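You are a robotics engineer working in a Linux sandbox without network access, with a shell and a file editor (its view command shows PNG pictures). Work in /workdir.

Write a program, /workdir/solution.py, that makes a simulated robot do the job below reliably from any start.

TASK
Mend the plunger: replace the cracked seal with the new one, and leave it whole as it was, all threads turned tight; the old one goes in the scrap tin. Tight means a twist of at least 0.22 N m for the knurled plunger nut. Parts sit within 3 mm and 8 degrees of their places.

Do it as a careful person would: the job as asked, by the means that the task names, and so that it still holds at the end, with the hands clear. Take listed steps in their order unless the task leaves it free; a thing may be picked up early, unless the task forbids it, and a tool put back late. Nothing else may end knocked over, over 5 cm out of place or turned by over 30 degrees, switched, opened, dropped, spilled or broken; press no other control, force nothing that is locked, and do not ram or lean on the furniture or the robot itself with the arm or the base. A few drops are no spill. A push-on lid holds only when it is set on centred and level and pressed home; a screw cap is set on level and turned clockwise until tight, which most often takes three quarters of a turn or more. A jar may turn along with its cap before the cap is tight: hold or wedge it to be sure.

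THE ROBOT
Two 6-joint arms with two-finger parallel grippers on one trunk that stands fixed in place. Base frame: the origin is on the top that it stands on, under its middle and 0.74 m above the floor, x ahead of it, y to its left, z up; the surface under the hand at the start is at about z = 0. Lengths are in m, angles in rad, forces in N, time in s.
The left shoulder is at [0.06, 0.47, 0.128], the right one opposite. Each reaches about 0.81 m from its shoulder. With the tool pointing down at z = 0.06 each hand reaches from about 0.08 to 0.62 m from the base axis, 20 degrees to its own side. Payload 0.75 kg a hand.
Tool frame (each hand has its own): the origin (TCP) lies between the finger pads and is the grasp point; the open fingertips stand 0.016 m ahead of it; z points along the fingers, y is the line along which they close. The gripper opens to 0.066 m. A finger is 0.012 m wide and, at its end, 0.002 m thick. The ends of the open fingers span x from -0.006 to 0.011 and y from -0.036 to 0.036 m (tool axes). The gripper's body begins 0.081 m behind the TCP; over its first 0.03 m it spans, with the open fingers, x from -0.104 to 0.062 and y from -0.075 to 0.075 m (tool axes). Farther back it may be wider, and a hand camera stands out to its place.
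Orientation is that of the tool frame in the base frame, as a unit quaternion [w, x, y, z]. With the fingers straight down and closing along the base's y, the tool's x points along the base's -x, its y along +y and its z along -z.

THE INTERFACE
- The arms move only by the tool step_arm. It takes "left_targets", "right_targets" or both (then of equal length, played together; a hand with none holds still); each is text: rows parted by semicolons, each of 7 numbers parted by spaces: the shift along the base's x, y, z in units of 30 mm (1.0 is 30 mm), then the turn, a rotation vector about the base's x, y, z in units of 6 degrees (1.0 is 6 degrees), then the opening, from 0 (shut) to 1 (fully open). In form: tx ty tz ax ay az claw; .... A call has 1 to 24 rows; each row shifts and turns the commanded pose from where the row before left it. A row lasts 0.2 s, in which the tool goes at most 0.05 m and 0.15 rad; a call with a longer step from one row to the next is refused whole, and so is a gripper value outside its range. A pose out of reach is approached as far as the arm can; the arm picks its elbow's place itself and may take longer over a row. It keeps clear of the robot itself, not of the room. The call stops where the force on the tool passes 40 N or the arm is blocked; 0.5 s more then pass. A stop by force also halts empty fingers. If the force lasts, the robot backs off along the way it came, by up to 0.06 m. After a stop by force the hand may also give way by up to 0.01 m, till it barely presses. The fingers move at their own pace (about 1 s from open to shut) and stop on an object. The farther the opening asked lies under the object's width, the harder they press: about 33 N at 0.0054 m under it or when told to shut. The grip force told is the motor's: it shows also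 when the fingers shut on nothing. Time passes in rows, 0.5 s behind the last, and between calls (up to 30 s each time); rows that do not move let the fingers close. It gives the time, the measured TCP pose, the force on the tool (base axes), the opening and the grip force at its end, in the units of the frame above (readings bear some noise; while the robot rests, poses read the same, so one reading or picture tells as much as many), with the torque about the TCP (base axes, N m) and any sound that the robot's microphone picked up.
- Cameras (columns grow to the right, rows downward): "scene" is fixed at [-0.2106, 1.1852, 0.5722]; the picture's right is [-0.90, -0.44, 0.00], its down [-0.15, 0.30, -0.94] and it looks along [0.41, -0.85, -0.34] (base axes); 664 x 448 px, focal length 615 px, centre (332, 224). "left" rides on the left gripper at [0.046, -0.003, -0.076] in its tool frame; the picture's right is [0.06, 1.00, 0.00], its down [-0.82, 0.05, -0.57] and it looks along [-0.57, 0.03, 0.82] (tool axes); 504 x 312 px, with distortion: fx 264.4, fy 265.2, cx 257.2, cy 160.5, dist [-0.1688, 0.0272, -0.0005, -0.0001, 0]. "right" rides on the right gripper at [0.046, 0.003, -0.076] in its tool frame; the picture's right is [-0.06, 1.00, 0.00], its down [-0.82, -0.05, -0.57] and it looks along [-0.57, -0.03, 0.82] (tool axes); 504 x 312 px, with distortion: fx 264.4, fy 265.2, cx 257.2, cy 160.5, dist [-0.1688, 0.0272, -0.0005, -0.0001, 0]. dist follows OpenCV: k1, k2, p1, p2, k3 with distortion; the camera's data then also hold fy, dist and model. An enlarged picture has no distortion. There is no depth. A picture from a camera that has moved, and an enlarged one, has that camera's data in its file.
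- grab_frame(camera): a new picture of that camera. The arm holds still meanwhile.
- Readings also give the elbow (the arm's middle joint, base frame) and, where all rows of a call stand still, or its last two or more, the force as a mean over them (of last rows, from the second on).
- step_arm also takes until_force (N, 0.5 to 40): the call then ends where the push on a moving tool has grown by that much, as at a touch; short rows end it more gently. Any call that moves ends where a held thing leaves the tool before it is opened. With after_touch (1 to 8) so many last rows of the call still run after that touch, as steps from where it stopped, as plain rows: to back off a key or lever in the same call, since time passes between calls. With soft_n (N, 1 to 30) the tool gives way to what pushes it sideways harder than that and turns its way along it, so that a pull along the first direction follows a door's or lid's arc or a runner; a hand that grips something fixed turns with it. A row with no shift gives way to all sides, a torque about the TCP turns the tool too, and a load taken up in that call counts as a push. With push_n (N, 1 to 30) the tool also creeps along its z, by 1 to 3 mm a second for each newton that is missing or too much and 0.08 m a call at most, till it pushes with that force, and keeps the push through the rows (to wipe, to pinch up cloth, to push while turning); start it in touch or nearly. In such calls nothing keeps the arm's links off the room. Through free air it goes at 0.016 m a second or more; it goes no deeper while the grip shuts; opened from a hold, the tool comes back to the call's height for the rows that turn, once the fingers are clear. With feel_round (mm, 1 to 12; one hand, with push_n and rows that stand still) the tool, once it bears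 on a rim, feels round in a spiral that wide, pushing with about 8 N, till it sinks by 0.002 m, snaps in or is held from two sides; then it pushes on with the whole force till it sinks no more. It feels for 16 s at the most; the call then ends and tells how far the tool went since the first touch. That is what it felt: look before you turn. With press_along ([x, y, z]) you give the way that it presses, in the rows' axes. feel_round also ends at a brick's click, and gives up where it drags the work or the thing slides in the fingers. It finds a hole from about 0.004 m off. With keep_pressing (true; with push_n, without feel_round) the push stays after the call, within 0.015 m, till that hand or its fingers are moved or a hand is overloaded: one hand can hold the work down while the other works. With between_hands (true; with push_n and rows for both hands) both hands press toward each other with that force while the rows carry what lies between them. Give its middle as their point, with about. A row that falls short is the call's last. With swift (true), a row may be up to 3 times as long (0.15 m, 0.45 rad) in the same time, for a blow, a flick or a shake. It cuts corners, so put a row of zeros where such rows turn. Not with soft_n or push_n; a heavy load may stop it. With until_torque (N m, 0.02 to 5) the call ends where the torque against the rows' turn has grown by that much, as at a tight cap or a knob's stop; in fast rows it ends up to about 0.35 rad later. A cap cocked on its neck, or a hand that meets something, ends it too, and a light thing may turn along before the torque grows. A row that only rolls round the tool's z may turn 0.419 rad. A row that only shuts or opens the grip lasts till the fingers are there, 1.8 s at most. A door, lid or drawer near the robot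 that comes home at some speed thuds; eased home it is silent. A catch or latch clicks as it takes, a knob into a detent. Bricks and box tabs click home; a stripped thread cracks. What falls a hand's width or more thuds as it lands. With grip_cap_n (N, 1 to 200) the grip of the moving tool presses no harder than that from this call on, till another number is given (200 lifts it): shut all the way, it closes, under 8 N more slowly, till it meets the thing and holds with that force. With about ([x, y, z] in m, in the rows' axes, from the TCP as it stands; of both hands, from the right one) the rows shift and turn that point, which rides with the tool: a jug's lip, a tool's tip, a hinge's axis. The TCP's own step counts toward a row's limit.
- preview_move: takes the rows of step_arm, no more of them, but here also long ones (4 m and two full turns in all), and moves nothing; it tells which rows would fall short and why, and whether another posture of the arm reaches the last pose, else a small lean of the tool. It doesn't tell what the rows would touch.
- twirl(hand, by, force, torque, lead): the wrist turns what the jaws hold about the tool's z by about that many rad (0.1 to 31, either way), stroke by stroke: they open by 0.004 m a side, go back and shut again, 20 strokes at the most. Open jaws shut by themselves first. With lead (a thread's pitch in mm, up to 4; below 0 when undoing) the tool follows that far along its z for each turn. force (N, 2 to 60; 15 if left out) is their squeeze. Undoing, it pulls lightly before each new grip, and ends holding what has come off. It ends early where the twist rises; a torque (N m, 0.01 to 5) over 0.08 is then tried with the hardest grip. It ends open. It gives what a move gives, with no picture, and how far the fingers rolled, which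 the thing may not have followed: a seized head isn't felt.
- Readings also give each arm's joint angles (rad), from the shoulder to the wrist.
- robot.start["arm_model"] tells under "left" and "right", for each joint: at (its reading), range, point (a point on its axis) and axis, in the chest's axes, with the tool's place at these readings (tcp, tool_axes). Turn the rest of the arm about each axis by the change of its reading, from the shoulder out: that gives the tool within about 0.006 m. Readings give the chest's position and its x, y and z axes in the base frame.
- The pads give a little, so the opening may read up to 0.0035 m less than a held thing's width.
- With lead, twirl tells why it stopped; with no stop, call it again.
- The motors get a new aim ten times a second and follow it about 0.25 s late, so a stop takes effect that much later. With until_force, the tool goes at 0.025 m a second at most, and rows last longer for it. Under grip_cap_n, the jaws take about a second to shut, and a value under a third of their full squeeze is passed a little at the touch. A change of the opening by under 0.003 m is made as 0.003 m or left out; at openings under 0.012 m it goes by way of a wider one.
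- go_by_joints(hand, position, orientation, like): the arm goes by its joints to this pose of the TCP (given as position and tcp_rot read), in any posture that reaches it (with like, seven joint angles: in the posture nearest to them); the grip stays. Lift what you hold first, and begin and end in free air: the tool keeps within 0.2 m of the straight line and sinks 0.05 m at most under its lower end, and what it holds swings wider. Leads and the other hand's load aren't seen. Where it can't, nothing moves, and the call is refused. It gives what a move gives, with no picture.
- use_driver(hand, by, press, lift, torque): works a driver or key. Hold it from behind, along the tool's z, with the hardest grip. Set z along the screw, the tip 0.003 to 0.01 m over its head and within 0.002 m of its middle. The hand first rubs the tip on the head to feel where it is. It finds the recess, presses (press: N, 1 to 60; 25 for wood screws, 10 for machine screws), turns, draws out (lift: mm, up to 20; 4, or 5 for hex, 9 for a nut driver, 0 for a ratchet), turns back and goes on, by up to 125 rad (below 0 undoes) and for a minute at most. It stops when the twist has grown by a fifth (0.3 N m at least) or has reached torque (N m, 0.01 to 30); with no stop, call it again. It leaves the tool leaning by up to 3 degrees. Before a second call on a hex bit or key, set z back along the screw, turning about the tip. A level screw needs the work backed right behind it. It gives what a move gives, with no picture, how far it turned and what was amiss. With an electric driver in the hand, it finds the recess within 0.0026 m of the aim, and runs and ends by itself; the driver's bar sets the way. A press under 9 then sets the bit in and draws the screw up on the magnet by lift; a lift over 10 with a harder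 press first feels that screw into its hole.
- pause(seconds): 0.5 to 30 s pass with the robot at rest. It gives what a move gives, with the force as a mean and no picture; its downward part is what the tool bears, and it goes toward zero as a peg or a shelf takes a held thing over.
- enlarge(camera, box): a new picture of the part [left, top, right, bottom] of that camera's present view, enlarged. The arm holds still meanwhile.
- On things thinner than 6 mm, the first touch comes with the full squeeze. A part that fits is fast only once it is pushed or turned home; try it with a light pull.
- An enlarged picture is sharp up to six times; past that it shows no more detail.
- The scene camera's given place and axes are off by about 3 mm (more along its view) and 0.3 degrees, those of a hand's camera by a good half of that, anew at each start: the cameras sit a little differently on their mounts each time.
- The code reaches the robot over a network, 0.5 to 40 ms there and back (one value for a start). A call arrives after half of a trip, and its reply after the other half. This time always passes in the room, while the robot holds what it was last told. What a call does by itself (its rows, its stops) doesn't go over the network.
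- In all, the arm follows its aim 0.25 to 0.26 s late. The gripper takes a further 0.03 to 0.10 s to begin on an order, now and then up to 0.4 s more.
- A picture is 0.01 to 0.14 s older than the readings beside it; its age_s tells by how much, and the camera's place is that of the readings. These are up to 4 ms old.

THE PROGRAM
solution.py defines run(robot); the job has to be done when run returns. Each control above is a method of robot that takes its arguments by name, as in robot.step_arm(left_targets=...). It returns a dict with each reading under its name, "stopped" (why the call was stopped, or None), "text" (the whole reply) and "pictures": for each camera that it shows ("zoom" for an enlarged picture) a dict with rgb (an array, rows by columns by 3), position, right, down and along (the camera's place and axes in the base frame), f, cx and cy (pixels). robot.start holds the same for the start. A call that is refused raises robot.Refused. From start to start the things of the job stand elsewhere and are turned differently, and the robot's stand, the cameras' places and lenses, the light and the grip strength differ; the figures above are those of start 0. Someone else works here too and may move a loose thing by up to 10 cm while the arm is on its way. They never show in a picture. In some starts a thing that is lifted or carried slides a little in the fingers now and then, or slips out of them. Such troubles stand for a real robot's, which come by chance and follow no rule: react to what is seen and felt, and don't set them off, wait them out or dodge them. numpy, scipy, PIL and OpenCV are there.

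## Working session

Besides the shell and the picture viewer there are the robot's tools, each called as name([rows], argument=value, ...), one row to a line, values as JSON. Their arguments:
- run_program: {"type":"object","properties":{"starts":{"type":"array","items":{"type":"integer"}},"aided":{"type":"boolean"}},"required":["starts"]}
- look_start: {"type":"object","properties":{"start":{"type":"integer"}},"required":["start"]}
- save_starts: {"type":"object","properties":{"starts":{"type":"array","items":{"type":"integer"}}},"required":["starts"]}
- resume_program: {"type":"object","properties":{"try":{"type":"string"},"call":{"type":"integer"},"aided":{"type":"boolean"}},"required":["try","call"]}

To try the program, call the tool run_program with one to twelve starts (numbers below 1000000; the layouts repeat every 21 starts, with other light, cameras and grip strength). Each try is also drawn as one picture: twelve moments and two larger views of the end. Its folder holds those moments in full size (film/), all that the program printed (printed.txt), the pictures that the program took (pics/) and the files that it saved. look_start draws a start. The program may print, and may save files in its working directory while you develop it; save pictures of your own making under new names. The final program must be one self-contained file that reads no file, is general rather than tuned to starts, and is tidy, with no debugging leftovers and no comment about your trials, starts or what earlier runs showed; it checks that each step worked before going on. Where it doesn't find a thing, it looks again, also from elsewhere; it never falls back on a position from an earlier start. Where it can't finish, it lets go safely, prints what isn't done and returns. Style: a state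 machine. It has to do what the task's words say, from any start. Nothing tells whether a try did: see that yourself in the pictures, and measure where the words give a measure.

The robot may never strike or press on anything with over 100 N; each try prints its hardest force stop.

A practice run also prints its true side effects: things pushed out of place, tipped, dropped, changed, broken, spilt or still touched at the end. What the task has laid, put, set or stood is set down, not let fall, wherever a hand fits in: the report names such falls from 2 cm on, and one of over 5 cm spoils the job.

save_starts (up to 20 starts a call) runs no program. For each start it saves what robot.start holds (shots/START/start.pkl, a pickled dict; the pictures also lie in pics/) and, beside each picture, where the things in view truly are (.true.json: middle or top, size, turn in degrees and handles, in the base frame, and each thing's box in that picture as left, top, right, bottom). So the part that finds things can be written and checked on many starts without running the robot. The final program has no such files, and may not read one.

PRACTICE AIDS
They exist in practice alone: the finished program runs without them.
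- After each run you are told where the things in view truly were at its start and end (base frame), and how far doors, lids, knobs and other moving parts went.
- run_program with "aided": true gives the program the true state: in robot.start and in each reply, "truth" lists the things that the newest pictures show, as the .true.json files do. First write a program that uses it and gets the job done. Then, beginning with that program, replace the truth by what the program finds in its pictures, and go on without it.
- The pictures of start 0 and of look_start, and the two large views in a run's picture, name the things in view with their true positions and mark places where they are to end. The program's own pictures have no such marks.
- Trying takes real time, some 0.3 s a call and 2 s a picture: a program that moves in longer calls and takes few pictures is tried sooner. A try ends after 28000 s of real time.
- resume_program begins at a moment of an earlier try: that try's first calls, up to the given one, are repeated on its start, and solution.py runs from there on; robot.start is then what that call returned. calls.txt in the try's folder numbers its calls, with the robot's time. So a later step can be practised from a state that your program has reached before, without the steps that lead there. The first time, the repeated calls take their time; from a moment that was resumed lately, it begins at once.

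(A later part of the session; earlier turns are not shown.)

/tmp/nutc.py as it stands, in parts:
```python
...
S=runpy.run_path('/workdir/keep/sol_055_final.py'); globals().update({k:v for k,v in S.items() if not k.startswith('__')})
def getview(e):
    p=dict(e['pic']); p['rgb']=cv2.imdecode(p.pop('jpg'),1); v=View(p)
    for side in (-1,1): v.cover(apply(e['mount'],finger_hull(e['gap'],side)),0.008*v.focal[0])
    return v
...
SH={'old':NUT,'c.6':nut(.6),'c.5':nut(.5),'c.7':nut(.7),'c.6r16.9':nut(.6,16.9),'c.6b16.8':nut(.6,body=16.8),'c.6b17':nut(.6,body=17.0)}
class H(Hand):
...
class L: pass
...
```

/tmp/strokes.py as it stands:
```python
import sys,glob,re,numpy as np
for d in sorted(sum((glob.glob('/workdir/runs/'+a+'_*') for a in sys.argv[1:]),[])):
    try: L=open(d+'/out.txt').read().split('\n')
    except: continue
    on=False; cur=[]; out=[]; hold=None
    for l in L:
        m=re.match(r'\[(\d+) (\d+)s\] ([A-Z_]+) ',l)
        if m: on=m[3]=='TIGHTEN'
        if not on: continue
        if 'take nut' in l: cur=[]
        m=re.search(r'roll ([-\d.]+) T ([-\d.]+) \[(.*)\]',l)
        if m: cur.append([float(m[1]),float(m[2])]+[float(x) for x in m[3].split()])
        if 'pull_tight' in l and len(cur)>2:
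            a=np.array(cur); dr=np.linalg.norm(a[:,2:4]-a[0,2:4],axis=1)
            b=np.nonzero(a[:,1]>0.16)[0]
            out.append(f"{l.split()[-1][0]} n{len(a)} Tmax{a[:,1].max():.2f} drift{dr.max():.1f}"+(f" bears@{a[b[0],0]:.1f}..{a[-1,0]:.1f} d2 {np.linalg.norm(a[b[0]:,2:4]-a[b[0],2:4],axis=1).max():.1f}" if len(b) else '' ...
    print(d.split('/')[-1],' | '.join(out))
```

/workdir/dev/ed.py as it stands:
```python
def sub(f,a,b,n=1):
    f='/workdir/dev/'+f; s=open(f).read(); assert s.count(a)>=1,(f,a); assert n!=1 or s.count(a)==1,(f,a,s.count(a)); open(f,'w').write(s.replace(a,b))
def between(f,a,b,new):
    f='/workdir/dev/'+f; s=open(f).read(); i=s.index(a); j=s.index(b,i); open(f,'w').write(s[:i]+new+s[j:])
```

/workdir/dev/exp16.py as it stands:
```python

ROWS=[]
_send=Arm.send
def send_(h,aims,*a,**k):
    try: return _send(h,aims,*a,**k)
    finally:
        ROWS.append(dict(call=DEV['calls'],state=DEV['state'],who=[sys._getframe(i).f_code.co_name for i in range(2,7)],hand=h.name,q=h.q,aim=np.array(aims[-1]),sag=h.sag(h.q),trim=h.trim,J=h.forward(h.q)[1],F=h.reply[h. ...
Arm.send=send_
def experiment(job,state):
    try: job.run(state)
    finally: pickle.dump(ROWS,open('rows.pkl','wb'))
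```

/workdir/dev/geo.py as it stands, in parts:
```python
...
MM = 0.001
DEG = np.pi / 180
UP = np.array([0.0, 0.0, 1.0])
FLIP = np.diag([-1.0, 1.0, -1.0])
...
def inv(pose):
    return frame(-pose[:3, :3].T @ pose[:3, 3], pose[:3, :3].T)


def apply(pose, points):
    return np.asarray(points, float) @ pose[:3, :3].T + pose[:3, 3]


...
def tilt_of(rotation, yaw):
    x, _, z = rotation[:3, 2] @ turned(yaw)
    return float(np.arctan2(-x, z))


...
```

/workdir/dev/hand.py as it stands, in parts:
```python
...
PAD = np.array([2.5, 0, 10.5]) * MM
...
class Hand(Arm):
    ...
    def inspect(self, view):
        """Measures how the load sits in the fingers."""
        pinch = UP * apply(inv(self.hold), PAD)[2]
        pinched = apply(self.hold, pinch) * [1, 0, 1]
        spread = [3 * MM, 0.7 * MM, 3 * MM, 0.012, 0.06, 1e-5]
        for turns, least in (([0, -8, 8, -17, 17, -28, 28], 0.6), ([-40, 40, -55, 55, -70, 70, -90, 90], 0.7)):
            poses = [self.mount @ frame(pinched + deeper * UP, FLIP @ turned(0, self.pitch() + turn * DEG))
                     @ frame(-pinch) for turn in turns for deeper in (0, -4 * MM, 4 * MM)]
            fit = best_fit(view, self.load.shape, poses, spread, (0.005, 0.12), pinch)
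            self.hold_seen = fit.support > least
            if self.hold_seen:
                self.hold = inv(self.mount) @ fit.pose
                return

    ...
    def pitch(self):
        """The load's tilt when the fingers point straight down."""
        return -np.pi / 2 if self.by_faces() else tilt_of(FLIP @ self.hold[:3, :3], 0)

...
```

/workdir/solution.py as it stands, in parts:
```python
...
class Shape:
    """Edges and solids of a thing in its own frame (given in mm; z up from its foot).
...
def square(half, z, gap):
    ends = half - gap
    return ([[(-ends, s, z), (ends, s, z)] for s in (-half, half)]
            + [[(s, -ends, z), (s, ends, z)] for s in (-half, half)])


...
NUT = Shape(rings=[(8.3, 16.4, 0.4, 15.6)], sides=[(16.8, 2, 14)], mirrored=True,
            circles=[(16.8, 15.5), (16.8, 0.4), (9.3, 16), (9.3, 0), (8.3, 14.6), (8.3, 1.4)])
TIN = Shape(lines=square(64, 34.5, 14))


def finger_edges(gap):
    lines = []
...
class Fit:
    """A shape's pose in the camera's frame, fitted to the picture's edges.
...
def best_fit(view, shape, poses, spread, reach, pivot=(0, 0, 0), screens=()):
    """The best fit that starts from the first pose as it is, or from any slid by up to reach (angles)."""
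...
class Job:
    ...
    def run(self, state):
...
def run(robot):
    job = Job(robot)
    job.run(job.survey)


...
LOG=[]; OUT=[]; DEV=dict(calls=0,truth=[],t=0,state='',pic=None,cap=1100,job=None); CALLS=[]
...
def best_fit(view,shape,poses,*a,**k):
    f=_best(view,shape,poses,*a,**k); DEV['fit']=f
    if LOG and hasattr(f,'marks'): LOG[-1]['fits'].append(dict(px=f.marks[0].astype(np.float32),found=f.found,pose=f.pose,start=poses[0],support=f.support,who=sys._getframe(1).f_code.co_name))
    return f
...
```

```bash
cd /workdir && python3 - <<'E'
import sys; sys.path.insert(0,'dev')
from ed import sub
import subprocess
print(subprocess.run("grep -n 'TIN = Shape' dev/*.py",shell=True,capture_output=True,text=True).stdout)
sub('geo.py','''TIN = Shape(lines=square(64, 34.5, 14))
''','''TIN = Shape(lines=square(64, 34.5, 14))
IN_FINGERS = {NUT: Shape(rings=[(8.3, 17, 0.4, 15.6)], sides=[(17, 2, 14)],  # so near, a chamfer shows as two edges
                         circles=[(16.4, 16), (17, 15.4), (17, 0.6), (16.4, 0), *NUT.circles[2:] / MM])}
''')
sub('hand.py','''        pinch = UP * apply(inv(self.hold), PAD)[2]
''','''        shape = IN_FINGERS.get(self.load.shape, self.load.shape)
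        pinch = UP * apply(inv(self.hold), PAD)[2]
''')
sub('hand.py','best_fit(view, self.load.shape, poses, spread, (0.005, 0.12), pinch)','best_fit(view, shape, poses, spread, (0.005, 0.12), pinch)')
E
./build.sh exp16.py && python3 -c "
import runpy; S=runpy.run_path('solution.py'); print(S['IN_FINGERS'][S['NUT']].circles*1000)"
cat > /tmp/nute.py <<'E'
import sys; sys.path.insert(0,'/tmp')
from nutc import *
NEW=SH['c.6b17']
for d in sorted(glob.glob('/workdir/runs/0[35][0-9]_*/log.pkl')):
    try: LOG=pickle.load(open(d,'rb'))
    except: continue
    for i,e in enumerate(LOG):
        if e.get('load')=='nut' and abs(e['hold'][1,2])<0.7 and abs(tilt_of(FLIP@e['hold'][:3,:3],0))>12*DEG:
            v=getview(e); r=[]
            for sh in (NUT,NEW):
                h=H(); h.load=L(); h.load.shape=sh; h.hold=e['hold'].copy(); h.mount=e['mount']; h.inspect(v)
                f=Fit(v,sh,h.mount@h.hold,[1e-5]*6,2); r.append(f'{h.hold_seen} p{h.pitch()/DEG:.0f} s{f.support:.2f}')
            print(d.split('/')[-2],i,*r,sep=' | ')
E
python3 /tmp/nute.py | tail -45
```

```text
dev/vis.py:132:TIN = Shape(lines=square(64, 34.5, 14))

1949 ../solution.py
030_start12 | 75 | True p-26 s0.96 | True p-26 s0.99
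030_start12 | 76 | True p-26 s0.98 | True p-26 s0.99
030_start3 | 85 | True p-53 s1.00 | True p-53 s0.77
030_start3 | 92 | True p-65 s0.76 | True p-65 s0.78
030_start3 | 93 | True p-65 s0.80 | True p-65 s0.75
030_start3 | 94 | True p-65 s0.75 | True p-65 s0.73
030_start3 | 95 | True p-65 s0.77 | True p-65 s0.74
030_start3 | 96 | True p-65 s0.78 | True p-64 s0.81
030_start3 | 104 | True p179 s0.96 | True p-180 s0.96
030_start3 | 107 | True p-148 s0.89 | True p-148 s0.93
030_start3 | 108 | True p-147 s0.97 | True p-147 s0.92
030_start3 | 111 | True p-76 s0.90 | True p-75 s0.93
030_start3 | 112 | True p-76 s0.97 | True p-75 s0.95
033_start11 | 4 | True p92 s0.76 | True p90 s0.87
033_start11 | 5 | True p89 s0.92 | True p90 s0.93
036_start812440 | 16 | True p-68 s0.86 | True p-67 s0.85
036_start812440 | 17 | True p-68 s0.79 | True p-67 s0.76
036_start812440 | 65 | True p178 s0.95 | True p180 s0.94
036_start812440 | 68 | True p-148 s0.89 | True p-148 s0.92
036_start812440 | 69 | True p-148 s0.97 | True p-148 s0.93
036_start812440 | 73 | True p-67 s0.86 | True p-68 s0.88
036_start812440 | 74 | True p-68 s0.81 | True p-67 s0.79
037_start18 | 75 | True p-67 s0.84 | True p-66 s0.79
037_start18 | 76 | True p-66 s0.72 | True p-66 s0.76
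054_start5 | 56 | True p-23 s0.91 | True p-23 s0.93
054_start5 | 57 | True p-25 s0.94 | True p-23 s0.97Traceback (most recent call last):
  File "<stdin>", line 5, in <module>
  File "/workdir/dev/ed.py", line 2, in sub
    f='/workdir/dev/'+f; s=open(f).read(); assert s.count(a)>=1,(f,a); assert n!=1 or s.count(a)==1,(f,a,s.count(a)); open(f,'w').write(s.replace(a,b))
                                                  ^^^^^^^^^^^^^
AssertionError: ('/workdir/dev/geo.py', 'TIN = Shape(lines=square(64, 34.5, 14))\n')
Traceback (most recent call last):
  File "<string>", line 2, in <module>
    import runpy; S=runpy.run_path('solution.py'); print(S['IN_FINGERS'][S['NUT']].circles*1000)
                                                         ~^^^^^^^^^^^^^^
KeyError: 'IN_FINGERS'
```

```bash
cd /workdir && python3 - <<'E'
import sys; sys.path.insert(0,'dev')
from ed import sub
sub('vis.py','''TIN = Shape(lines=square(64, 34.5, 14))
''','''TIN = Shape(lines=square(64, 34.5, 14))
IN_FINGERS = {NUT: Shape(rings=[(8.3, 17, 0.4, 15.6)], sides=[(17, 2, 14)],  # so near, a chamfer shows as two edges
                         circles=[(16.4, 16), (17, 15.4), (17, 0.6), (16.4, 0), *NUT.circles[2:] / MM])}
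''')
sub('hand.py','''        pinch = UP * apply(inv(self.hold), PAD)[2]
''','''        shape = IN_FINGERS.get(self.load.shape, self.load.shape)
        pinch = UP * apply(inv(self.hold), PAD)[2]
''')
sub('hand.py','best_fit(view, self.load.shape, poses, spread, (0.005, 0.12), pinch)','best_fit(view, shape, poses, spread, (0.005, 0.12), pinch)')
E
./build.sh exp16.py && python3 -c "
import runpy; S=runpy.run_path('solution.py'); print((S['IN_FINGERS'][S['NUT']].circles*1000).tolist())"; grep -n "IN_FINGERS" solution.py
```

```text
1952 ../solution.py
[[16.4, 16.0], [17.0, 15.4], [17.0, 0.6], [16.4, 0.0], [9.3, 16.0], [9.3, 0.0], [8.3, 14.6], [8.3, 1.4]]
215:IN_FINGERS = {NUT: Shape(rings=[(8.3, 17, 0.4, 15.6)], sides=[(17, 2, 14)],  # so near, a chamfer shows as two edges
892:        shape = IN_FINGERS.get(self.load.shape, self.load.shape)
```

run_program(starts=[43404,625713,18,39,11,13], aided=true)

```text
start 43404: the program ran to its end; ended at 594 s after 484 calls; force stops 0; side effects: none; picture: runs/057_start43404/film.png
truly, at the start (base frame, m): plunger stand middle [0.394, 0.061, 0.065], turned -102.0 degrees; seal middle [0.383, 0.421, 0.017], turned 71.0 degrees; brass spacer middle [0.394, 0.061, 0.073], turned -102.0 degrees; seal middle [0.394, 0.061, 0.094], turned -102.0 degrees; brass follower middle [0.394, 0.061, 0.102], turned -102.0 degrees; knurled plunger nut middle [0.394, 0.061, 0.123], turned -102.0 degrees; cracked seal middle [0.394, 0.061, 0.064], turned -102.0 degrees; scrap tin top [0.329, -0.133, 0.004], turned -69.0 degrees; scrap tin middle [0.329, -0.133, 0.018], turned -69.0 degrees; plunger parts board middle [0.328, 0.341, 0.008], turned -91.0 degrees; plunger leaflet middle [0.621, 0.075, 0.133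], turned -90.0 degrees
truly, at the end (base frame, m): plunger stand middle [0.393, 0.06, 0.065], turned -103.0 degrees; seal middle [0.394, 0.06, 0.064], turned 81.0 degrees; brass spacer middle [0.394, 0.06, 0.073], turned -100.0 degrees; seal middle [0.393, 0.061, 0.094], turned -130.0 degrees; brass follower middle [0.393, 0.061, 0.102], turned -104.0 degrees; knurled plunger nut middle [0.393, 0.06, 0.123], turned -44.0 degrees; cracked seal middle [0.33, -0.134, 0.012], turned -83.0 degrees; scrap tin top [0.329, -0.133, 0.004], turned -69.0 degrees; plunger parts board middle [0.328, 0.341, 0.008], turned -91.0 degrees; brown shorts middle [0.311, -0.532, 0.032], its own corners (two of the hem, then the upper outer ends) [[0.268, -0.493, 0.001], [0.288, -0.6, 0.001], [0.316, -0.611, 0.023], [0.225, -0.5, 0.001]], the middle of its top edge [0.325, -0.612, 0.051], 21% lying open; scrap tin middle [0.329, -0.133, 0.018], turned -69.0 degrees
Setback in fetch: stopped in row 3 (left hand): the held thing left the tool; the commanded pose is now the measured one
Setback in put_aside: stopped in row 1 (left hand): the held thing left the tool; the commanded pose is now the measured one
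Done: the new seal is in, the nut is tight and the cracked seal lies in the tin.
cpu 61 looks 78

start 625713: the program ran to its end; ended at 509 s after 430 calls; force stops 0; side effects: none; picture: runs/057_start625713/film.png
truly, at the start (base frame, m): plunger stand middle [0.394, 0.06, 0.065], turned -102.0 degrees; seal middle [0.384, 0.421, 0.017], turned 71.0 degrees; brass spacer middle [0.394, 0.06, 0.073], turned -102.0 degrees; seal middle [0.394, 0.06, 0.094], turned -102.0 degrees; brass follower middle [0.394, 0.06, 0.102], turned -102.0 degrees; knurled plunger nut middle [0.394, 0.06, 0.123], turned -102.0 degrees; cracked seal middle [0.394, 0.06, 0.064], turned -102.0 degrees; scrap tin top [0.329, -0.133, 0.004], turned -69.0 degrees; scrap tin middle [0.329, -0.133, 0.018], turned -69.0 degrees; plunger parts board middle [0.328, 0.341, 0.008], turned -91.0 degrees; plunger leaflet middle [0.621, 0.075, 0.133], turned -90.0 degrees
truly, at the end (base frame, m): plunger stand middle [0.383, 0.058, 0.065], turned -110.0 degrees; seal middle [0.383, 0.058, 0.064], turned 108.0 degrees; brass spacer middle [0.383, 0.057, 0.073], turned -123.0 degrees; seal middle [0.383, 0.058, 0.094], turned -124.0 degrees; brass follower middle [0.383, 0.057, 0.102], turned -109.0 degrees; knurled plunger nut middle [0.383, 0.058, 0.123], turned -99.0 degrees; cracked seal middle [0.329, -0.134, 0.012], turned -113.0 degrees; scrap tin top [0.329, -0.133, 0.004], turned -69.0 degrees; plunger parts board middle [0.328, 0.341, 0.008], turned -91.0 degrees; brown shorts middle [0.311, -0.532, 0.032], its own corners (two of the hem, then the upper outer ends) [[0.268, -0.493, 0.001], [0.288, -0.6, 0.001], [0.316, -0.611, 0.023], [0.225, -0.5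, 0.001]], the middle of its top edge [0.324, -0.612, 0.051], 21% lying open; scrap tin middle [0.329, -0.133, 0.018], turned -69.0 degrees
Done: the new seal is in, the nut is tight and the cracked seal lies in the tin.
cpu 42 looks 70

start 18: the program ran to its end; ended at 538 s after 460 calls; force stops 0; side effects: none; picture: runs/057_start18/film.png
truly, at the start (base frame, m): plunger stand middle [0.394, 0.06, 0.065], turned -102.0 degrees; seal middle [0.384, 0.421, 0.017], turned 71.0 degrees; brass spacer middle [0.394, 0.06, 0.073], turned -102.0 degrees; seal middle [0.394, 0.06, 0.094], turned -102.0 degrees; brass follower middle [0.394, 0.06, 0.102], turned -102.0 degrees; knurled plunger nut middle [0.394, 0.06, 0.123], turned -102.0 degrees; cracked seal middle [0.394, 0.06, 0.064], turned -102.0 degrees; scrap tin top [0.329, -0.133, 0.004], turned -69.0 degrees; scrap tin middle [0.329, -0.133, 0.018], turned -69.0 degrees; plunger parts board middle [0.328, 0.341, 0.008], turned -91.0 degrees; plunger leaflet middle [0.621, 0.075, 0.133], turned -90.0 degrees
truly, at the end (base frame, m): plunger stand middle [0.394, 0.06, 0.065], turned -102.0 degrees; seal middle [0.394, 0.06, 0.064], turned 88.0 degrees; brass spacer middle [0.394, 0.06, 0.073], turned -116.0 degrees; seal middle [0.394, 0.06, 0.094], turned -120.0 degrees; brass follower middle [0.394, 0.061, 0.102], turned -103.0 degrees; knurled plunger nut middle [0.394, 0.06, 0.123], turned 92.0 degrees; cracked seal middle [0.327, -0.134, 0.012], turned -76.0 degrees; scrap tin top [0.329, -0.133, 0.004], turned -69.0 degrees; plunger parts board middle [0.328, 0.341, 0.008], turned -91.0 degrees; brown shorts middle [0.311, -0.532, 0.032], its own corners (two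 of the hem, then the upper outer ends) [[0.268, -0.493, 0.001], [0.288, -0.6, 0.001], [0.316, -0.611, 0.023], [0.225, -0.5, 0.001]], the middle of its top edge [0.324, -0.612, 0.051], 21% lying open; scrap tin middle [0.329, -0.133, 0.018], turned -69.0 degrees
Done: the new seal is in, the nut is tight and the cracked seal lies in the tin.
cpu 45 looks 68

start 39: the program ran to its end; ended at 506 s after 434 calls; force stops 0; side effects: none; picture: runs/057_start39/film.png
truly, at the start (base frame, m): plunger stand middle [0.394, 0.06, 0.065], turned -102.0 degrees; seal middle [0.384, 0.421, 0.017], turned 71.0 degrees; brass spacer middle [0.394, 0.06, 0.073], turned -102.0 degrees; seal middle [0.394, 0.06, 0.094], turned -102.0 degrees; brass follower middle [0.394, 0.06, 0.102], turned -102.0 degrees; knurled plunger nut middle [0.394, 0.06, 0.123], turned -102.0 degrees; cracked seal middle [0.394, 0.06, 0.064], turned -102.0 degrees; scrap tin top [0.329, -0.133, 0.004], turned -69.0 degrees; scrap tin middle [0.329, -0.133, 0.018], turned -69.0 degrees; plunger parts board middle [0.328, 0.341, 0.008], turned -91.0 degrees; plunger leaflet middle [0.621, 0.075, 0.133], turned -90.0 degrees
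truly, at the end (base frame, m): plunger stand middle [0.394, 0.06, 0.065], turned -102.0 degrees; seal middle [0.394, 0.06, 0.064], turned 87.0 degrees; brass spacer middle [0.394, 0.06, 0.073], turned -116.0 degrees; seal middle [0.394, 0.06, 0.094], turned -120.0 degrees; brass follower middle [0.395, 0.06, 0.102], turned -102.0 degrees; knurled plunger nut middle [0.394, 0.06, 0.123], turned -60.0 degrees; cracked seal middle [0.329, -0.133, 0.012], turned -76.0 degrees; scrap tin top [0.329, -0.133, 0.004], turned -69.0 degrees; plunger parts board middle [0.328, 0.341, 0.008], turned -91.0 degrees; brown shorts middle [0.311, -0.532, 0.032], its own corners (two of the hem, then the upper outer ends) [[0.268, -0.493, 0.001], [0.288, -0.6, 0.001], [0.316, -0.611, 0.023], [0.225, -0.5, 0.001]], the middle of its top edge [0.324, -0.612, 0.051], 21% lying open; scrap tin middle [0.329, -0.133, 0.018], turned -69.0 degrees
Done: the new seal is in, the nut is tight and the cracked seal lies in the tin.
cpu 43 looks 67

start 11: the program ran to its end; ended at 509 s after 417 calls; force stops 0; side effects: none; picture: runs/057_start11/film.png
truly, at the start (base frame, m): plunger stand middle [0.389, 0.151, 0.065], turned -128.0 degrees; seal middle [0.337, 0.481, 0.017], turned -147.0 degrees; brass spacer middle [0.389, 0.151, 0.073], turned -128.0 degrees; seal middle [0.389, 0.151, 0.094], turned -128.0 degrees; brass follower middle [0.389, 0.151, 0.102], turned -128.0 degrees; knurled plunger nut middle [0.389, 0.151, 0.123], turned -128.0 degrees; cracked seal middle [0.389, 0.151, 0.064], turned -128.0 degrees; scrap tin top [0.384, -0.037, 0.004], turned -95.0 degrees; scrap tin middle [0.384, -0.037, 0.018], turned -95.0 degrees; plunger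 parts board middle [0.333, 0.44, 0.008], turned -90.0 degrees; plunger leaflet middle [0.619, 0.168, 0.133], turned -90.0 degrees
truly, at the end (base frame, m): plunger stand middle [0.389, 0.151, 0.065], turned -128.0 degrees; seal middle [0.39, 0.151, 0.064], turned -120.0 degrees; brass spacer middle [0.39, 0.151, 0.073], turned -143.0 degrees; seal middle [0.389, 0.15, 0.094], turned -144.0 degrees; brass follower middle [0.389, 0.15, 0.102], turned -128.0 degrees; knurled plunger nut middle [0.389, 0.151, 0.123], turned 72.0 degrees; cracked seal middle [0.387, -0.037, 0.012], turned -102.0 degrees; scrap tin top [0.384, -0.037, 0.004], turned -95.0 degrees; plunger parts board middle [0.333, 0.44, 0.008], turned -90.0 degrees; brown shorts middle [0.311, -0.432, 0.032], its own corners (two of the hem, then the upper outer ends) [[0.268, -0.393, 0.001], [0.288, -0.5, 0.001], [0.316, -0.511, 0.023], [0.225, -0.4, 0.001]], the middle of its top edge [0.324, -0.512, 0.051], 21% lying open; scrap tin middle [0.384, -0.037, 0.018], turned -95.0 degrees; plunger leaflet middle [0.619, 0.168, 0.133], turned -90.0 degrees
Done: the new seal is in, the nut is tight and the cracked seal lies in the tin.
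cpu 45 looks 67

start 13: the program ran to its end; ended at 585 s after 512 calls; force stops 0; side effects: none; picture: runs/057_start13/film.png
truly, at the start (base frame, m): plunger stand middle [0.38, 0.04, 0.065], turned -76.0 degrees; seal middle [0.31, 0.233, 0.017], turned 32.0 degrees; brass spacer middle [0.38, 0.04, 0.073], turned -76.0 degrees; seal middle [0.38, 0.04, 0.094], turned -76.0 degrees; brass follower middle [0.38, 0.04, 0.102], turned -76.0 degrees; knurled plunger nut middle [0.38, 0.04, 0.123], turned -76.0 degrees; cracked seal middle [0.38, 0.04, 0.064], turned -76.0 degrees; scrap tin top [0.398, -0.151, 0.004], turned -95.0 degrees; scrap tin middle [0.398, -0.151, 0.018], turned -95.0 degrees; plunger parts board middle [0.333, 0.34, 0.008], turned -90.0 degrees; plunger leaflet middle [0.612, 0.082, 0.133], turned -90.0 degrees
truly, at the end (base frame, m): plunger stand middle [0.38, 0.04, 0.065], turned -76.0 degrees; seal middle [0.38, 0.04, 0.064], turned 52.0 degrees; brass spacer middle [0.38, 0.04, 0.073], turned -98.0 degrees; seal middle [0.38, 0.04, 0.094], turned -85.0 degrees; brass follower middle [0.381, 0.04, 0.102], turned -76.0 degrees; knurled plunger nut middle [0.38, 0.04, 0.123], turned -84.0 degrees; cracked seal middle [0.398, -0.15, 0.012], turned -59.0 degrees; scrap tin top [0.398, -0.151, 0.004], turned -95.0 degrees; plunger parts board middle [0.333, 0.34, 0.008], turned -90.0 degrees; brown shorts middle [0.311, -0.532, 0.032], its own corners (two of the hem, then the upper outer ends) [[0.268, -0.493, 0.001], [0.288, -0.6, 0.001], [0.316, -0.611, 0.023], [0.225, -0.5, 0.001]], the middle of its top edge [0.324, -0.612, 0.051], 21% lying open; scrap tin middle [0.398, -0.151, 0.018], turned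 -95.0 degrees; filter bowl middle [0.321, 0.435, -0.162], turned -90.0 degrees
Done: the new seal is in, the nut is tight and the cracked seal lies in the tin.
cpu 57 looks 76
```

```bash
cd /workdir && ls && ls keep dev && cat build.sh && python3 /tmp/strokes.py 057 | tail -80
```

```text
build.sh
dev
keep
pics
runs
shots
solution.py
start0
dev:
arm.py
dv.py
ed.py
exp1.py
exp10.py
exp11.py
exp12.py
exp13.py
exp14.py
exp15.py
exp16.py
exp2.py
exp3.py
exp4.py
exp5.py
exp6.py
exp7.py
exp8.py
exp9.py
find.py
geo.py
h.py
hand.py
job.py
resume.txt
v1
vis.py
x.py

keep:
job_038.py
sol_018.py
sol_022_final.py
sol_023_final.py
sol_025_final.py
sol_034_final.py
sol_038_final.py
sol_055_final.py
#!/bin/bash
cd /workdir/dev
if [ "$1" = final ]; then cat geo.py vis.py find.py arm.py hand.py job.py > ../solution.py
else cat geo.py vis.py find.py arm.py hand.py job.py h.py $1 > ../solution.py; fi
python3 -c "import runpy; runpy.run_path('/workdir/solution.py')" && wc -l ../solution.py
057_start11 F n21 Tmax0.12 drift4.7 | T n27 Tmax0.49 drift1.8 bears@-1.3..-1.4 d2 0.1
057_start13 F n8 Tmax0.13 drift1.1 | F n32 Tmax0.11 drift1.8 | T n18 Tmax0.45 drift1.6 bears@1.2..0.7 d2 1.2
057_start18 F n26 Tmax0.11 drift2.4 | T n33 Tmax0.44 drift1.8 bears@-1.5..-2.0 d2 2.4
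057_start39 F n29 Tmax0.10 drift1.9 | T n34 Tmax0.44 drift3.2 bears@-1.5..-2.0 d2 1.5
057_start43404 F n26 Tmax0.09 drift0.7 | T n30 Tmax0.50 drift2.0 bears@-1.5..-1.7 d2 0.1
057_start625713 F n9 Tmax0.13 drift1.0 | T n33 Tmax0.55 drift4.4 bears@-1.9..-2.1 d2 0.5
```

```bash
cd /workdir && cat runs/057_start625713/out.txt | cut -c1-220 | tail -120
```

```text
[273 336s]    hold True [ 2.6  0.1 17.8] p-0.9 s0.95/174 gap 0.0329
[273 336s]    sight True s0.87/386 [393.4  59.2] rise -0.5 [0.3 0.  0.1] foot [ -1.4   2.5 144.2]  stand[394, 60, 65] er nut[393, 62, 152]
[276 339s]    settle [-0.7  0.8  5.4] -> [-0.4 -0.3  0.1] 2
[277 339s]    hold True [ 4.9  0.  17.9] p-1.0 s0.94/174 gap 0.0324
[277 339s]    sight True s0.89/367 [393.4  59.1] rise -0.2 [0.2 0.1 0.1] foot [ -0.7   1.7 133.8]  stand[394, 60, 65] er nut[393, 62, 141]t1/138.0
[284 344s]    settle [ 0.8 -1.8  0.1] -> [ 0.7 -0.5 -1.4] 7
[285 344s]    hold True [ 5.   0.1 17.8] p-1.2 s0.96/174 gap 0.0324
[285 344s]    sight True s0.85/365 [393.   59.3] rise -0.4 [0.1 0.  0. ] foot [ -0.5   0.1 135.1]  stand[394, 60, 65] er nut[393, 60, 143]
[286 346s]    roll 2.78 T -0.06 [395.3  54.9 151.1]
[287 346s]    hold True [ 5.1  0.  17.8] p-1.3 s0.98/174 gap 0.0324
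[287 346s]    sight True s0.81/321 [393.2  58.2] rise 0.4 [ 0.2 -0.4  0.1] foot [  3.2  -8.  134.3]  stand[394, 60, 65] er nut[397, 51, 141]t1/-62.0
[295 352s]    settle [-0.5  1.1 -0.6] -> [-1.1 -0.9  2.2] 7
[297 359s]    roll -2.79 T 0.05 [381.5  59.3 145.9]
[299 360s]    hold True [ 4.4  0.1 18.5] p-2.6 s0.96/174 gap 0.0324
[299 360s]    sight True s0.70/330 [384.4  56.3] rise 0.6 [ 0.  -0.7  0. ] foot [ -1.1   1.  126.9]  stand[384, 58, 65] er nut[384, 58, 133]
[299 360s]    start_nut True [ -1.1   1.  126.9]
[299 360s]    release nut [383.2  57.5 126.6] t1/134 lead [-12.   37.3   3.9 -11.  -21.9  -9. ]
[300 361s] TIGHTEN nut
[303 366s]    sight True s0.74/392 [383.9  55.3] rise -0.0 [ 0.3 -0.6  0. ]  stand[384, 58, 65]
[303 366s]    on_rod nut True [ -0.6   1.9 126.6] s0.91/158
[307 369s]    settle [-2.3  0.3  4.5] -> [ 0.3 -0.4  0.4] 4
[308 370s]    take nut [ 1.3  0.  12.2] p-0 0.0331 32.5
[310 374s]    roll -2.79 T 0.03 [382.8  58.  136.2]
[311 375s]    roll -2.79 T -0.11 [382.8  58.  136.2]
[311 375s]    pull_tight False
[311 375s]    release nut [383.9  57.4 124. ] t0/-89 lead [-2.2 17.6  1.9 -1.  -1.3  0.6]
[315 380s]    sight True s0.75/378 [383.3  55.5] rise -0.1 [ 0.4 -0.6  0. ]  stand[384, 58, 65]
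[315 380s]    on_rod nut True [ -0.3   2.  124.8] s0.95/147
[317 382s]    settle [ 0.8 -1.6  4.6] -> [-0.3 -0.2 -0.8] 2
[318 383s]    take nut [ 1.2  0.  14.6] p0 0.0329 33.1
[320 387s]    roll -2.79 T 0.03 [381.9  57.8 138.1]
[321 388s]    roll -2.8 T -0.08 [381.9  57.8 138.1]
[321 388s]    pull_tight False
[321 388s]    release nut [383.   57.1 123.4] t1/85 lead [ -2.2 -11.2  -1.2  -4.    3.8   4.6]
[325 393s]    sight True s0.74/374 [382.8  55.4] rise -0.3 [ 0.3 -0.7  0. ]  stand[383, 58, 65]
[325 393s]    on_rod nut True [ -0.3   1.7 122.9] s0.95/147
[329 396s]    settle [ 1.6 -2.  -4.7] -> [ 0.2  0.8 -0.1] 4
[330 397s]    take nut [ 0.9  0.  14. ] p-0 0.0324 32.9
[332 402s]    roll -2.79 T 0.05 [382.3  57.4 136. ]
[333 403s]    roll -2.79 T -0.06 [382.3  57.4 135.9]
[333 403s]    pull_tight False
[333 403s]    release nut [383.1  56.9 121.9] t1/169 lead [ -0.5 -12.9  -1.3   1.    4.8   7.5]
[337 408s]    sight True s0.74/381 [383.   55.2] rise -0.4 [ 0.4 -0.7  0. ]  stand[383, 58, 65]
[337 408s]    on_rod nut True [ -0.3   1.9 120.9] s0.97/147
[339 409s]    settle [ 1.7 -1.4 -3.8] -> [-0.7  0.6  0.1] 2
[340 411s]    take nut [-0.5  0.  12.9] p0 0.0331 33.1
[342 415s]    roll -2.79 T 0.07 [383.1  56.7 131.1]
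[343 416s]    roll -2.79 T -0.11 [383.1  56.7 131.1]
[343 416s]    pull_tight False
[343 416s]    release nut [382.8  56.9 118.1] t0/-157 lead [-0.2 17.3  5.6 -0.6 -4.1  5.5]
[347 421s]    sight True s0.71/382 [382.7  55.2] rise 0.0 [ 0.4 -0.6  0. ]  stand[383, 58, 65]
[347 421s]    on_rod nut True [ -0.3   2.  119.4] s0.93/147
[350 423s]    settle [-0.5  0.2  5.6] -> [ 0.5  0.6 -0.1] 3
[351 424s]    take nut [-0.6  0.  15.3] p1 0.0329 32.9
[353 430s]    roll -1.66 T 0.04 [381.9  56.6 133.7]
[354 430s]    roll -1.84 T 0.13 [381.9  56.7 133.6]
[355 431s]    roll -2.02 T 0.04 [381.8  56.9 133.6]
[356 432s]    roll -2.2 T 0.12 [381.9  57.  133.6]
[357 433s]    roll -2.38 T 0.08 [381.9  57.3 133.8]
[358 433s]    roll -2.56 T 0.07 [382.   57.4 133.7]
[359 434s]    roll -2.74 T 0.09 [382.1  57.5 133.7]
[360 435s]    roll -2.92 T 0.09 [382.2  57.6 133.7]
[361 435s]    roll -2.92 T 0.02 [382.2  57.6 133.7]
[361 435s]    pull_tight False
[361 435s]    release nut [381.9  57.9 118.3] t1/155 lead [-0.2 -5.8 -8.5  0.   5.9  6.5]
[365 441s]    sight True s0.75/384 [382.6  55.1] rise -0.3 [ 0.4 -0.6  0. ]  stand[383, 58, 65]
[365 441s]    on_rod nut True [ -0.3   1.9 117.5] s0.91/147
[372 446s]    settle [-0.5  0.8 -5.9] -> [-0.4 -0.9 -1.4] 7
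[373 447s]    take nut [ 2.1  0.  14.6] p-0 0.0324 32.9
[375 449s]    roll 2.62 T 0.07 [382.8  59.2 132. ]
[376 449s]    roll 2.44 T 0.06 [383.3  59.2 131.9]
[377 450s]    roll 2.26 T 0.05 [383.7  59.1 131.9]
[378 451s]    roll 2.08 T 0.07 [383.7  59.1 132. ]
[379 452s]    roll 1.9 T 0.04 [384.1  58.9 132. ]
[380 452s]    roll 1.72 T 0.08 [384.6  58.8 131.6]
[381 453s]    roll 1.54 T 0.08 [384.8  58.4 131.5]
[382 454s]    roll 1.36 T 0.07 [384.9  58.3 131.6]
[383 454s]    roll 1.18 T 0.1 [385.   57.9 131.5]
[384 455s]    roll 1.0 T 0.09 [385.1  57.1 131.6]
[385 456s]    roll 0.82 T 0.11 [385.1  56.7 131.5]
[386 457s]    roll 0.64 T 0.07 [385.   56.4 131.2]
[387 457s]    roll 0.46 T 0.06 [384.8  56.  131.2]
[388 458s]    roll 0.28 T 0.09 [384.5  55.8 131.3]
[389 459s]    roll 0.1 T 0.06 [384.2  55.5 131.2]
[390 460s]    roll -0.08 T 0.1 [383.8  55.3 131.1]
[391 460s]    roll -0.26 T 0.07 [383.5  55.1 131. ]
[392 461s]    roll -0.44 T 0.08 [383.2  55.1 130.9]
[393 462s]    roll -0.62 T 0.05 [382.8  55.1 130.8]
[394 462s]    roll -0.8 T 0.05 [382.4  54.8 130.6]
[395 463s]    roll -0.98 T 0.06 [382.   55.  130.5]
[396 464s]    roll -1.16 T 0.09 [381.9  55.2 130.2]
[397 464s]    roll -1.34 T 0.05 [381.6  55.5 130.1]
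[398 465s]    roll -1.52 T 0.05 [381.2  55.6 130.4]
[399 466s]    roll -1.7 T 0.11 [381.   56.  130.3]
[400 467s]    roll -1.87 T 0.19 [381.   56.4 130.2]
[401 468s]    roll -1.91 T 0.25 [380.9  56.5 130.2]
[402 468s]    roll -1.94 T 0.31 [380.9  56.6 130.2]
[403 469s]    roll -1.99 T 0.38 [380.9  56.7 130.2]
[404 470s]    roll -2.02 T 0.45 [380.9  56.7 130.2]
[405 470s]    roll -2.05 T 0.46 [380.9  56.8 130.2]
[406 471s]    roll -2.09 T 0.55 [381.   56.9 130.1]
[407 472s]    roll -2.09 T -0.11 [381.   56.9 130.1]
[407 472s]    pull_tight True
[407 472s]    release nut [383.1  57.2 115.5] t0/104 lead [-4.4 19.9  3.5  2.4  1.9  2.8]
[412 476s]    sight True s0.82/411 [383.  55.] rise -0.6 [ 0.4 -0.5  0.1]  stand[383, 58, 65]
[412 476s]    on_rod nut True [ -0.3   1.3 114.8] s0.90/146
[412 476s] FETCH cracked seal
[415 485s]    sight_tin True s1.00/111 [0.6 0.4] [ 329.6 -134.2] ap tin[329, -133, 18]
[415 485s]    find_stand right [388.4  57. ] s1.00/111 [1.9 0.5 0. ] 0.6  stand[383, 58, 65]
[417 489s]    locate cracked seal True [143.7 -49.4   1.9] t0/31 m0.78 seal[383, 58, 64] seal[383, 58, 94] d seal[144, -53, 8]
[418 492s]    settle [-0.7  0.6 -0.1] -> [-0.7  0.6 -0.1] 0
[419 493s]    take cracked seal [ 3.4  0.  18.9] p-0 0.0485 32.8
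[421 494s]    hold True [ 4.3 -0.2 18.8] p-0.6 s0.73/217 gap 0.0485
[421 494s] PUT_IN_TIN cracked seal
[423 497s]    hold True [ 4.3 -0.2 19. ] p-0.3 s0.82/217 gap 0.0485
[423 497s]    sight_tin True s1.00/72 [0.3 0.2] [ 328.9 -132.3] ap tin[329, -133, 18]
[423 497s]    rest [ 328.9 -132.3    5.4] t0/0 tool [ 331.4 -128.9   24.4] yaw 51 lean 0 room 0
[425 500s]    release cracked seal [ 328.5 -131.9    4.8] t0/72 lead [-0. -0.  0.  0. -3. -0.]
[429 504s]    locate cracked seal True [ 328.7 -132.9    5.5] t0/43 m0.81 seal[383, 58, 64] seal[383, 58, 94] d seal[329, -134, 12]
[429 504s] FINISH cracked seal
```

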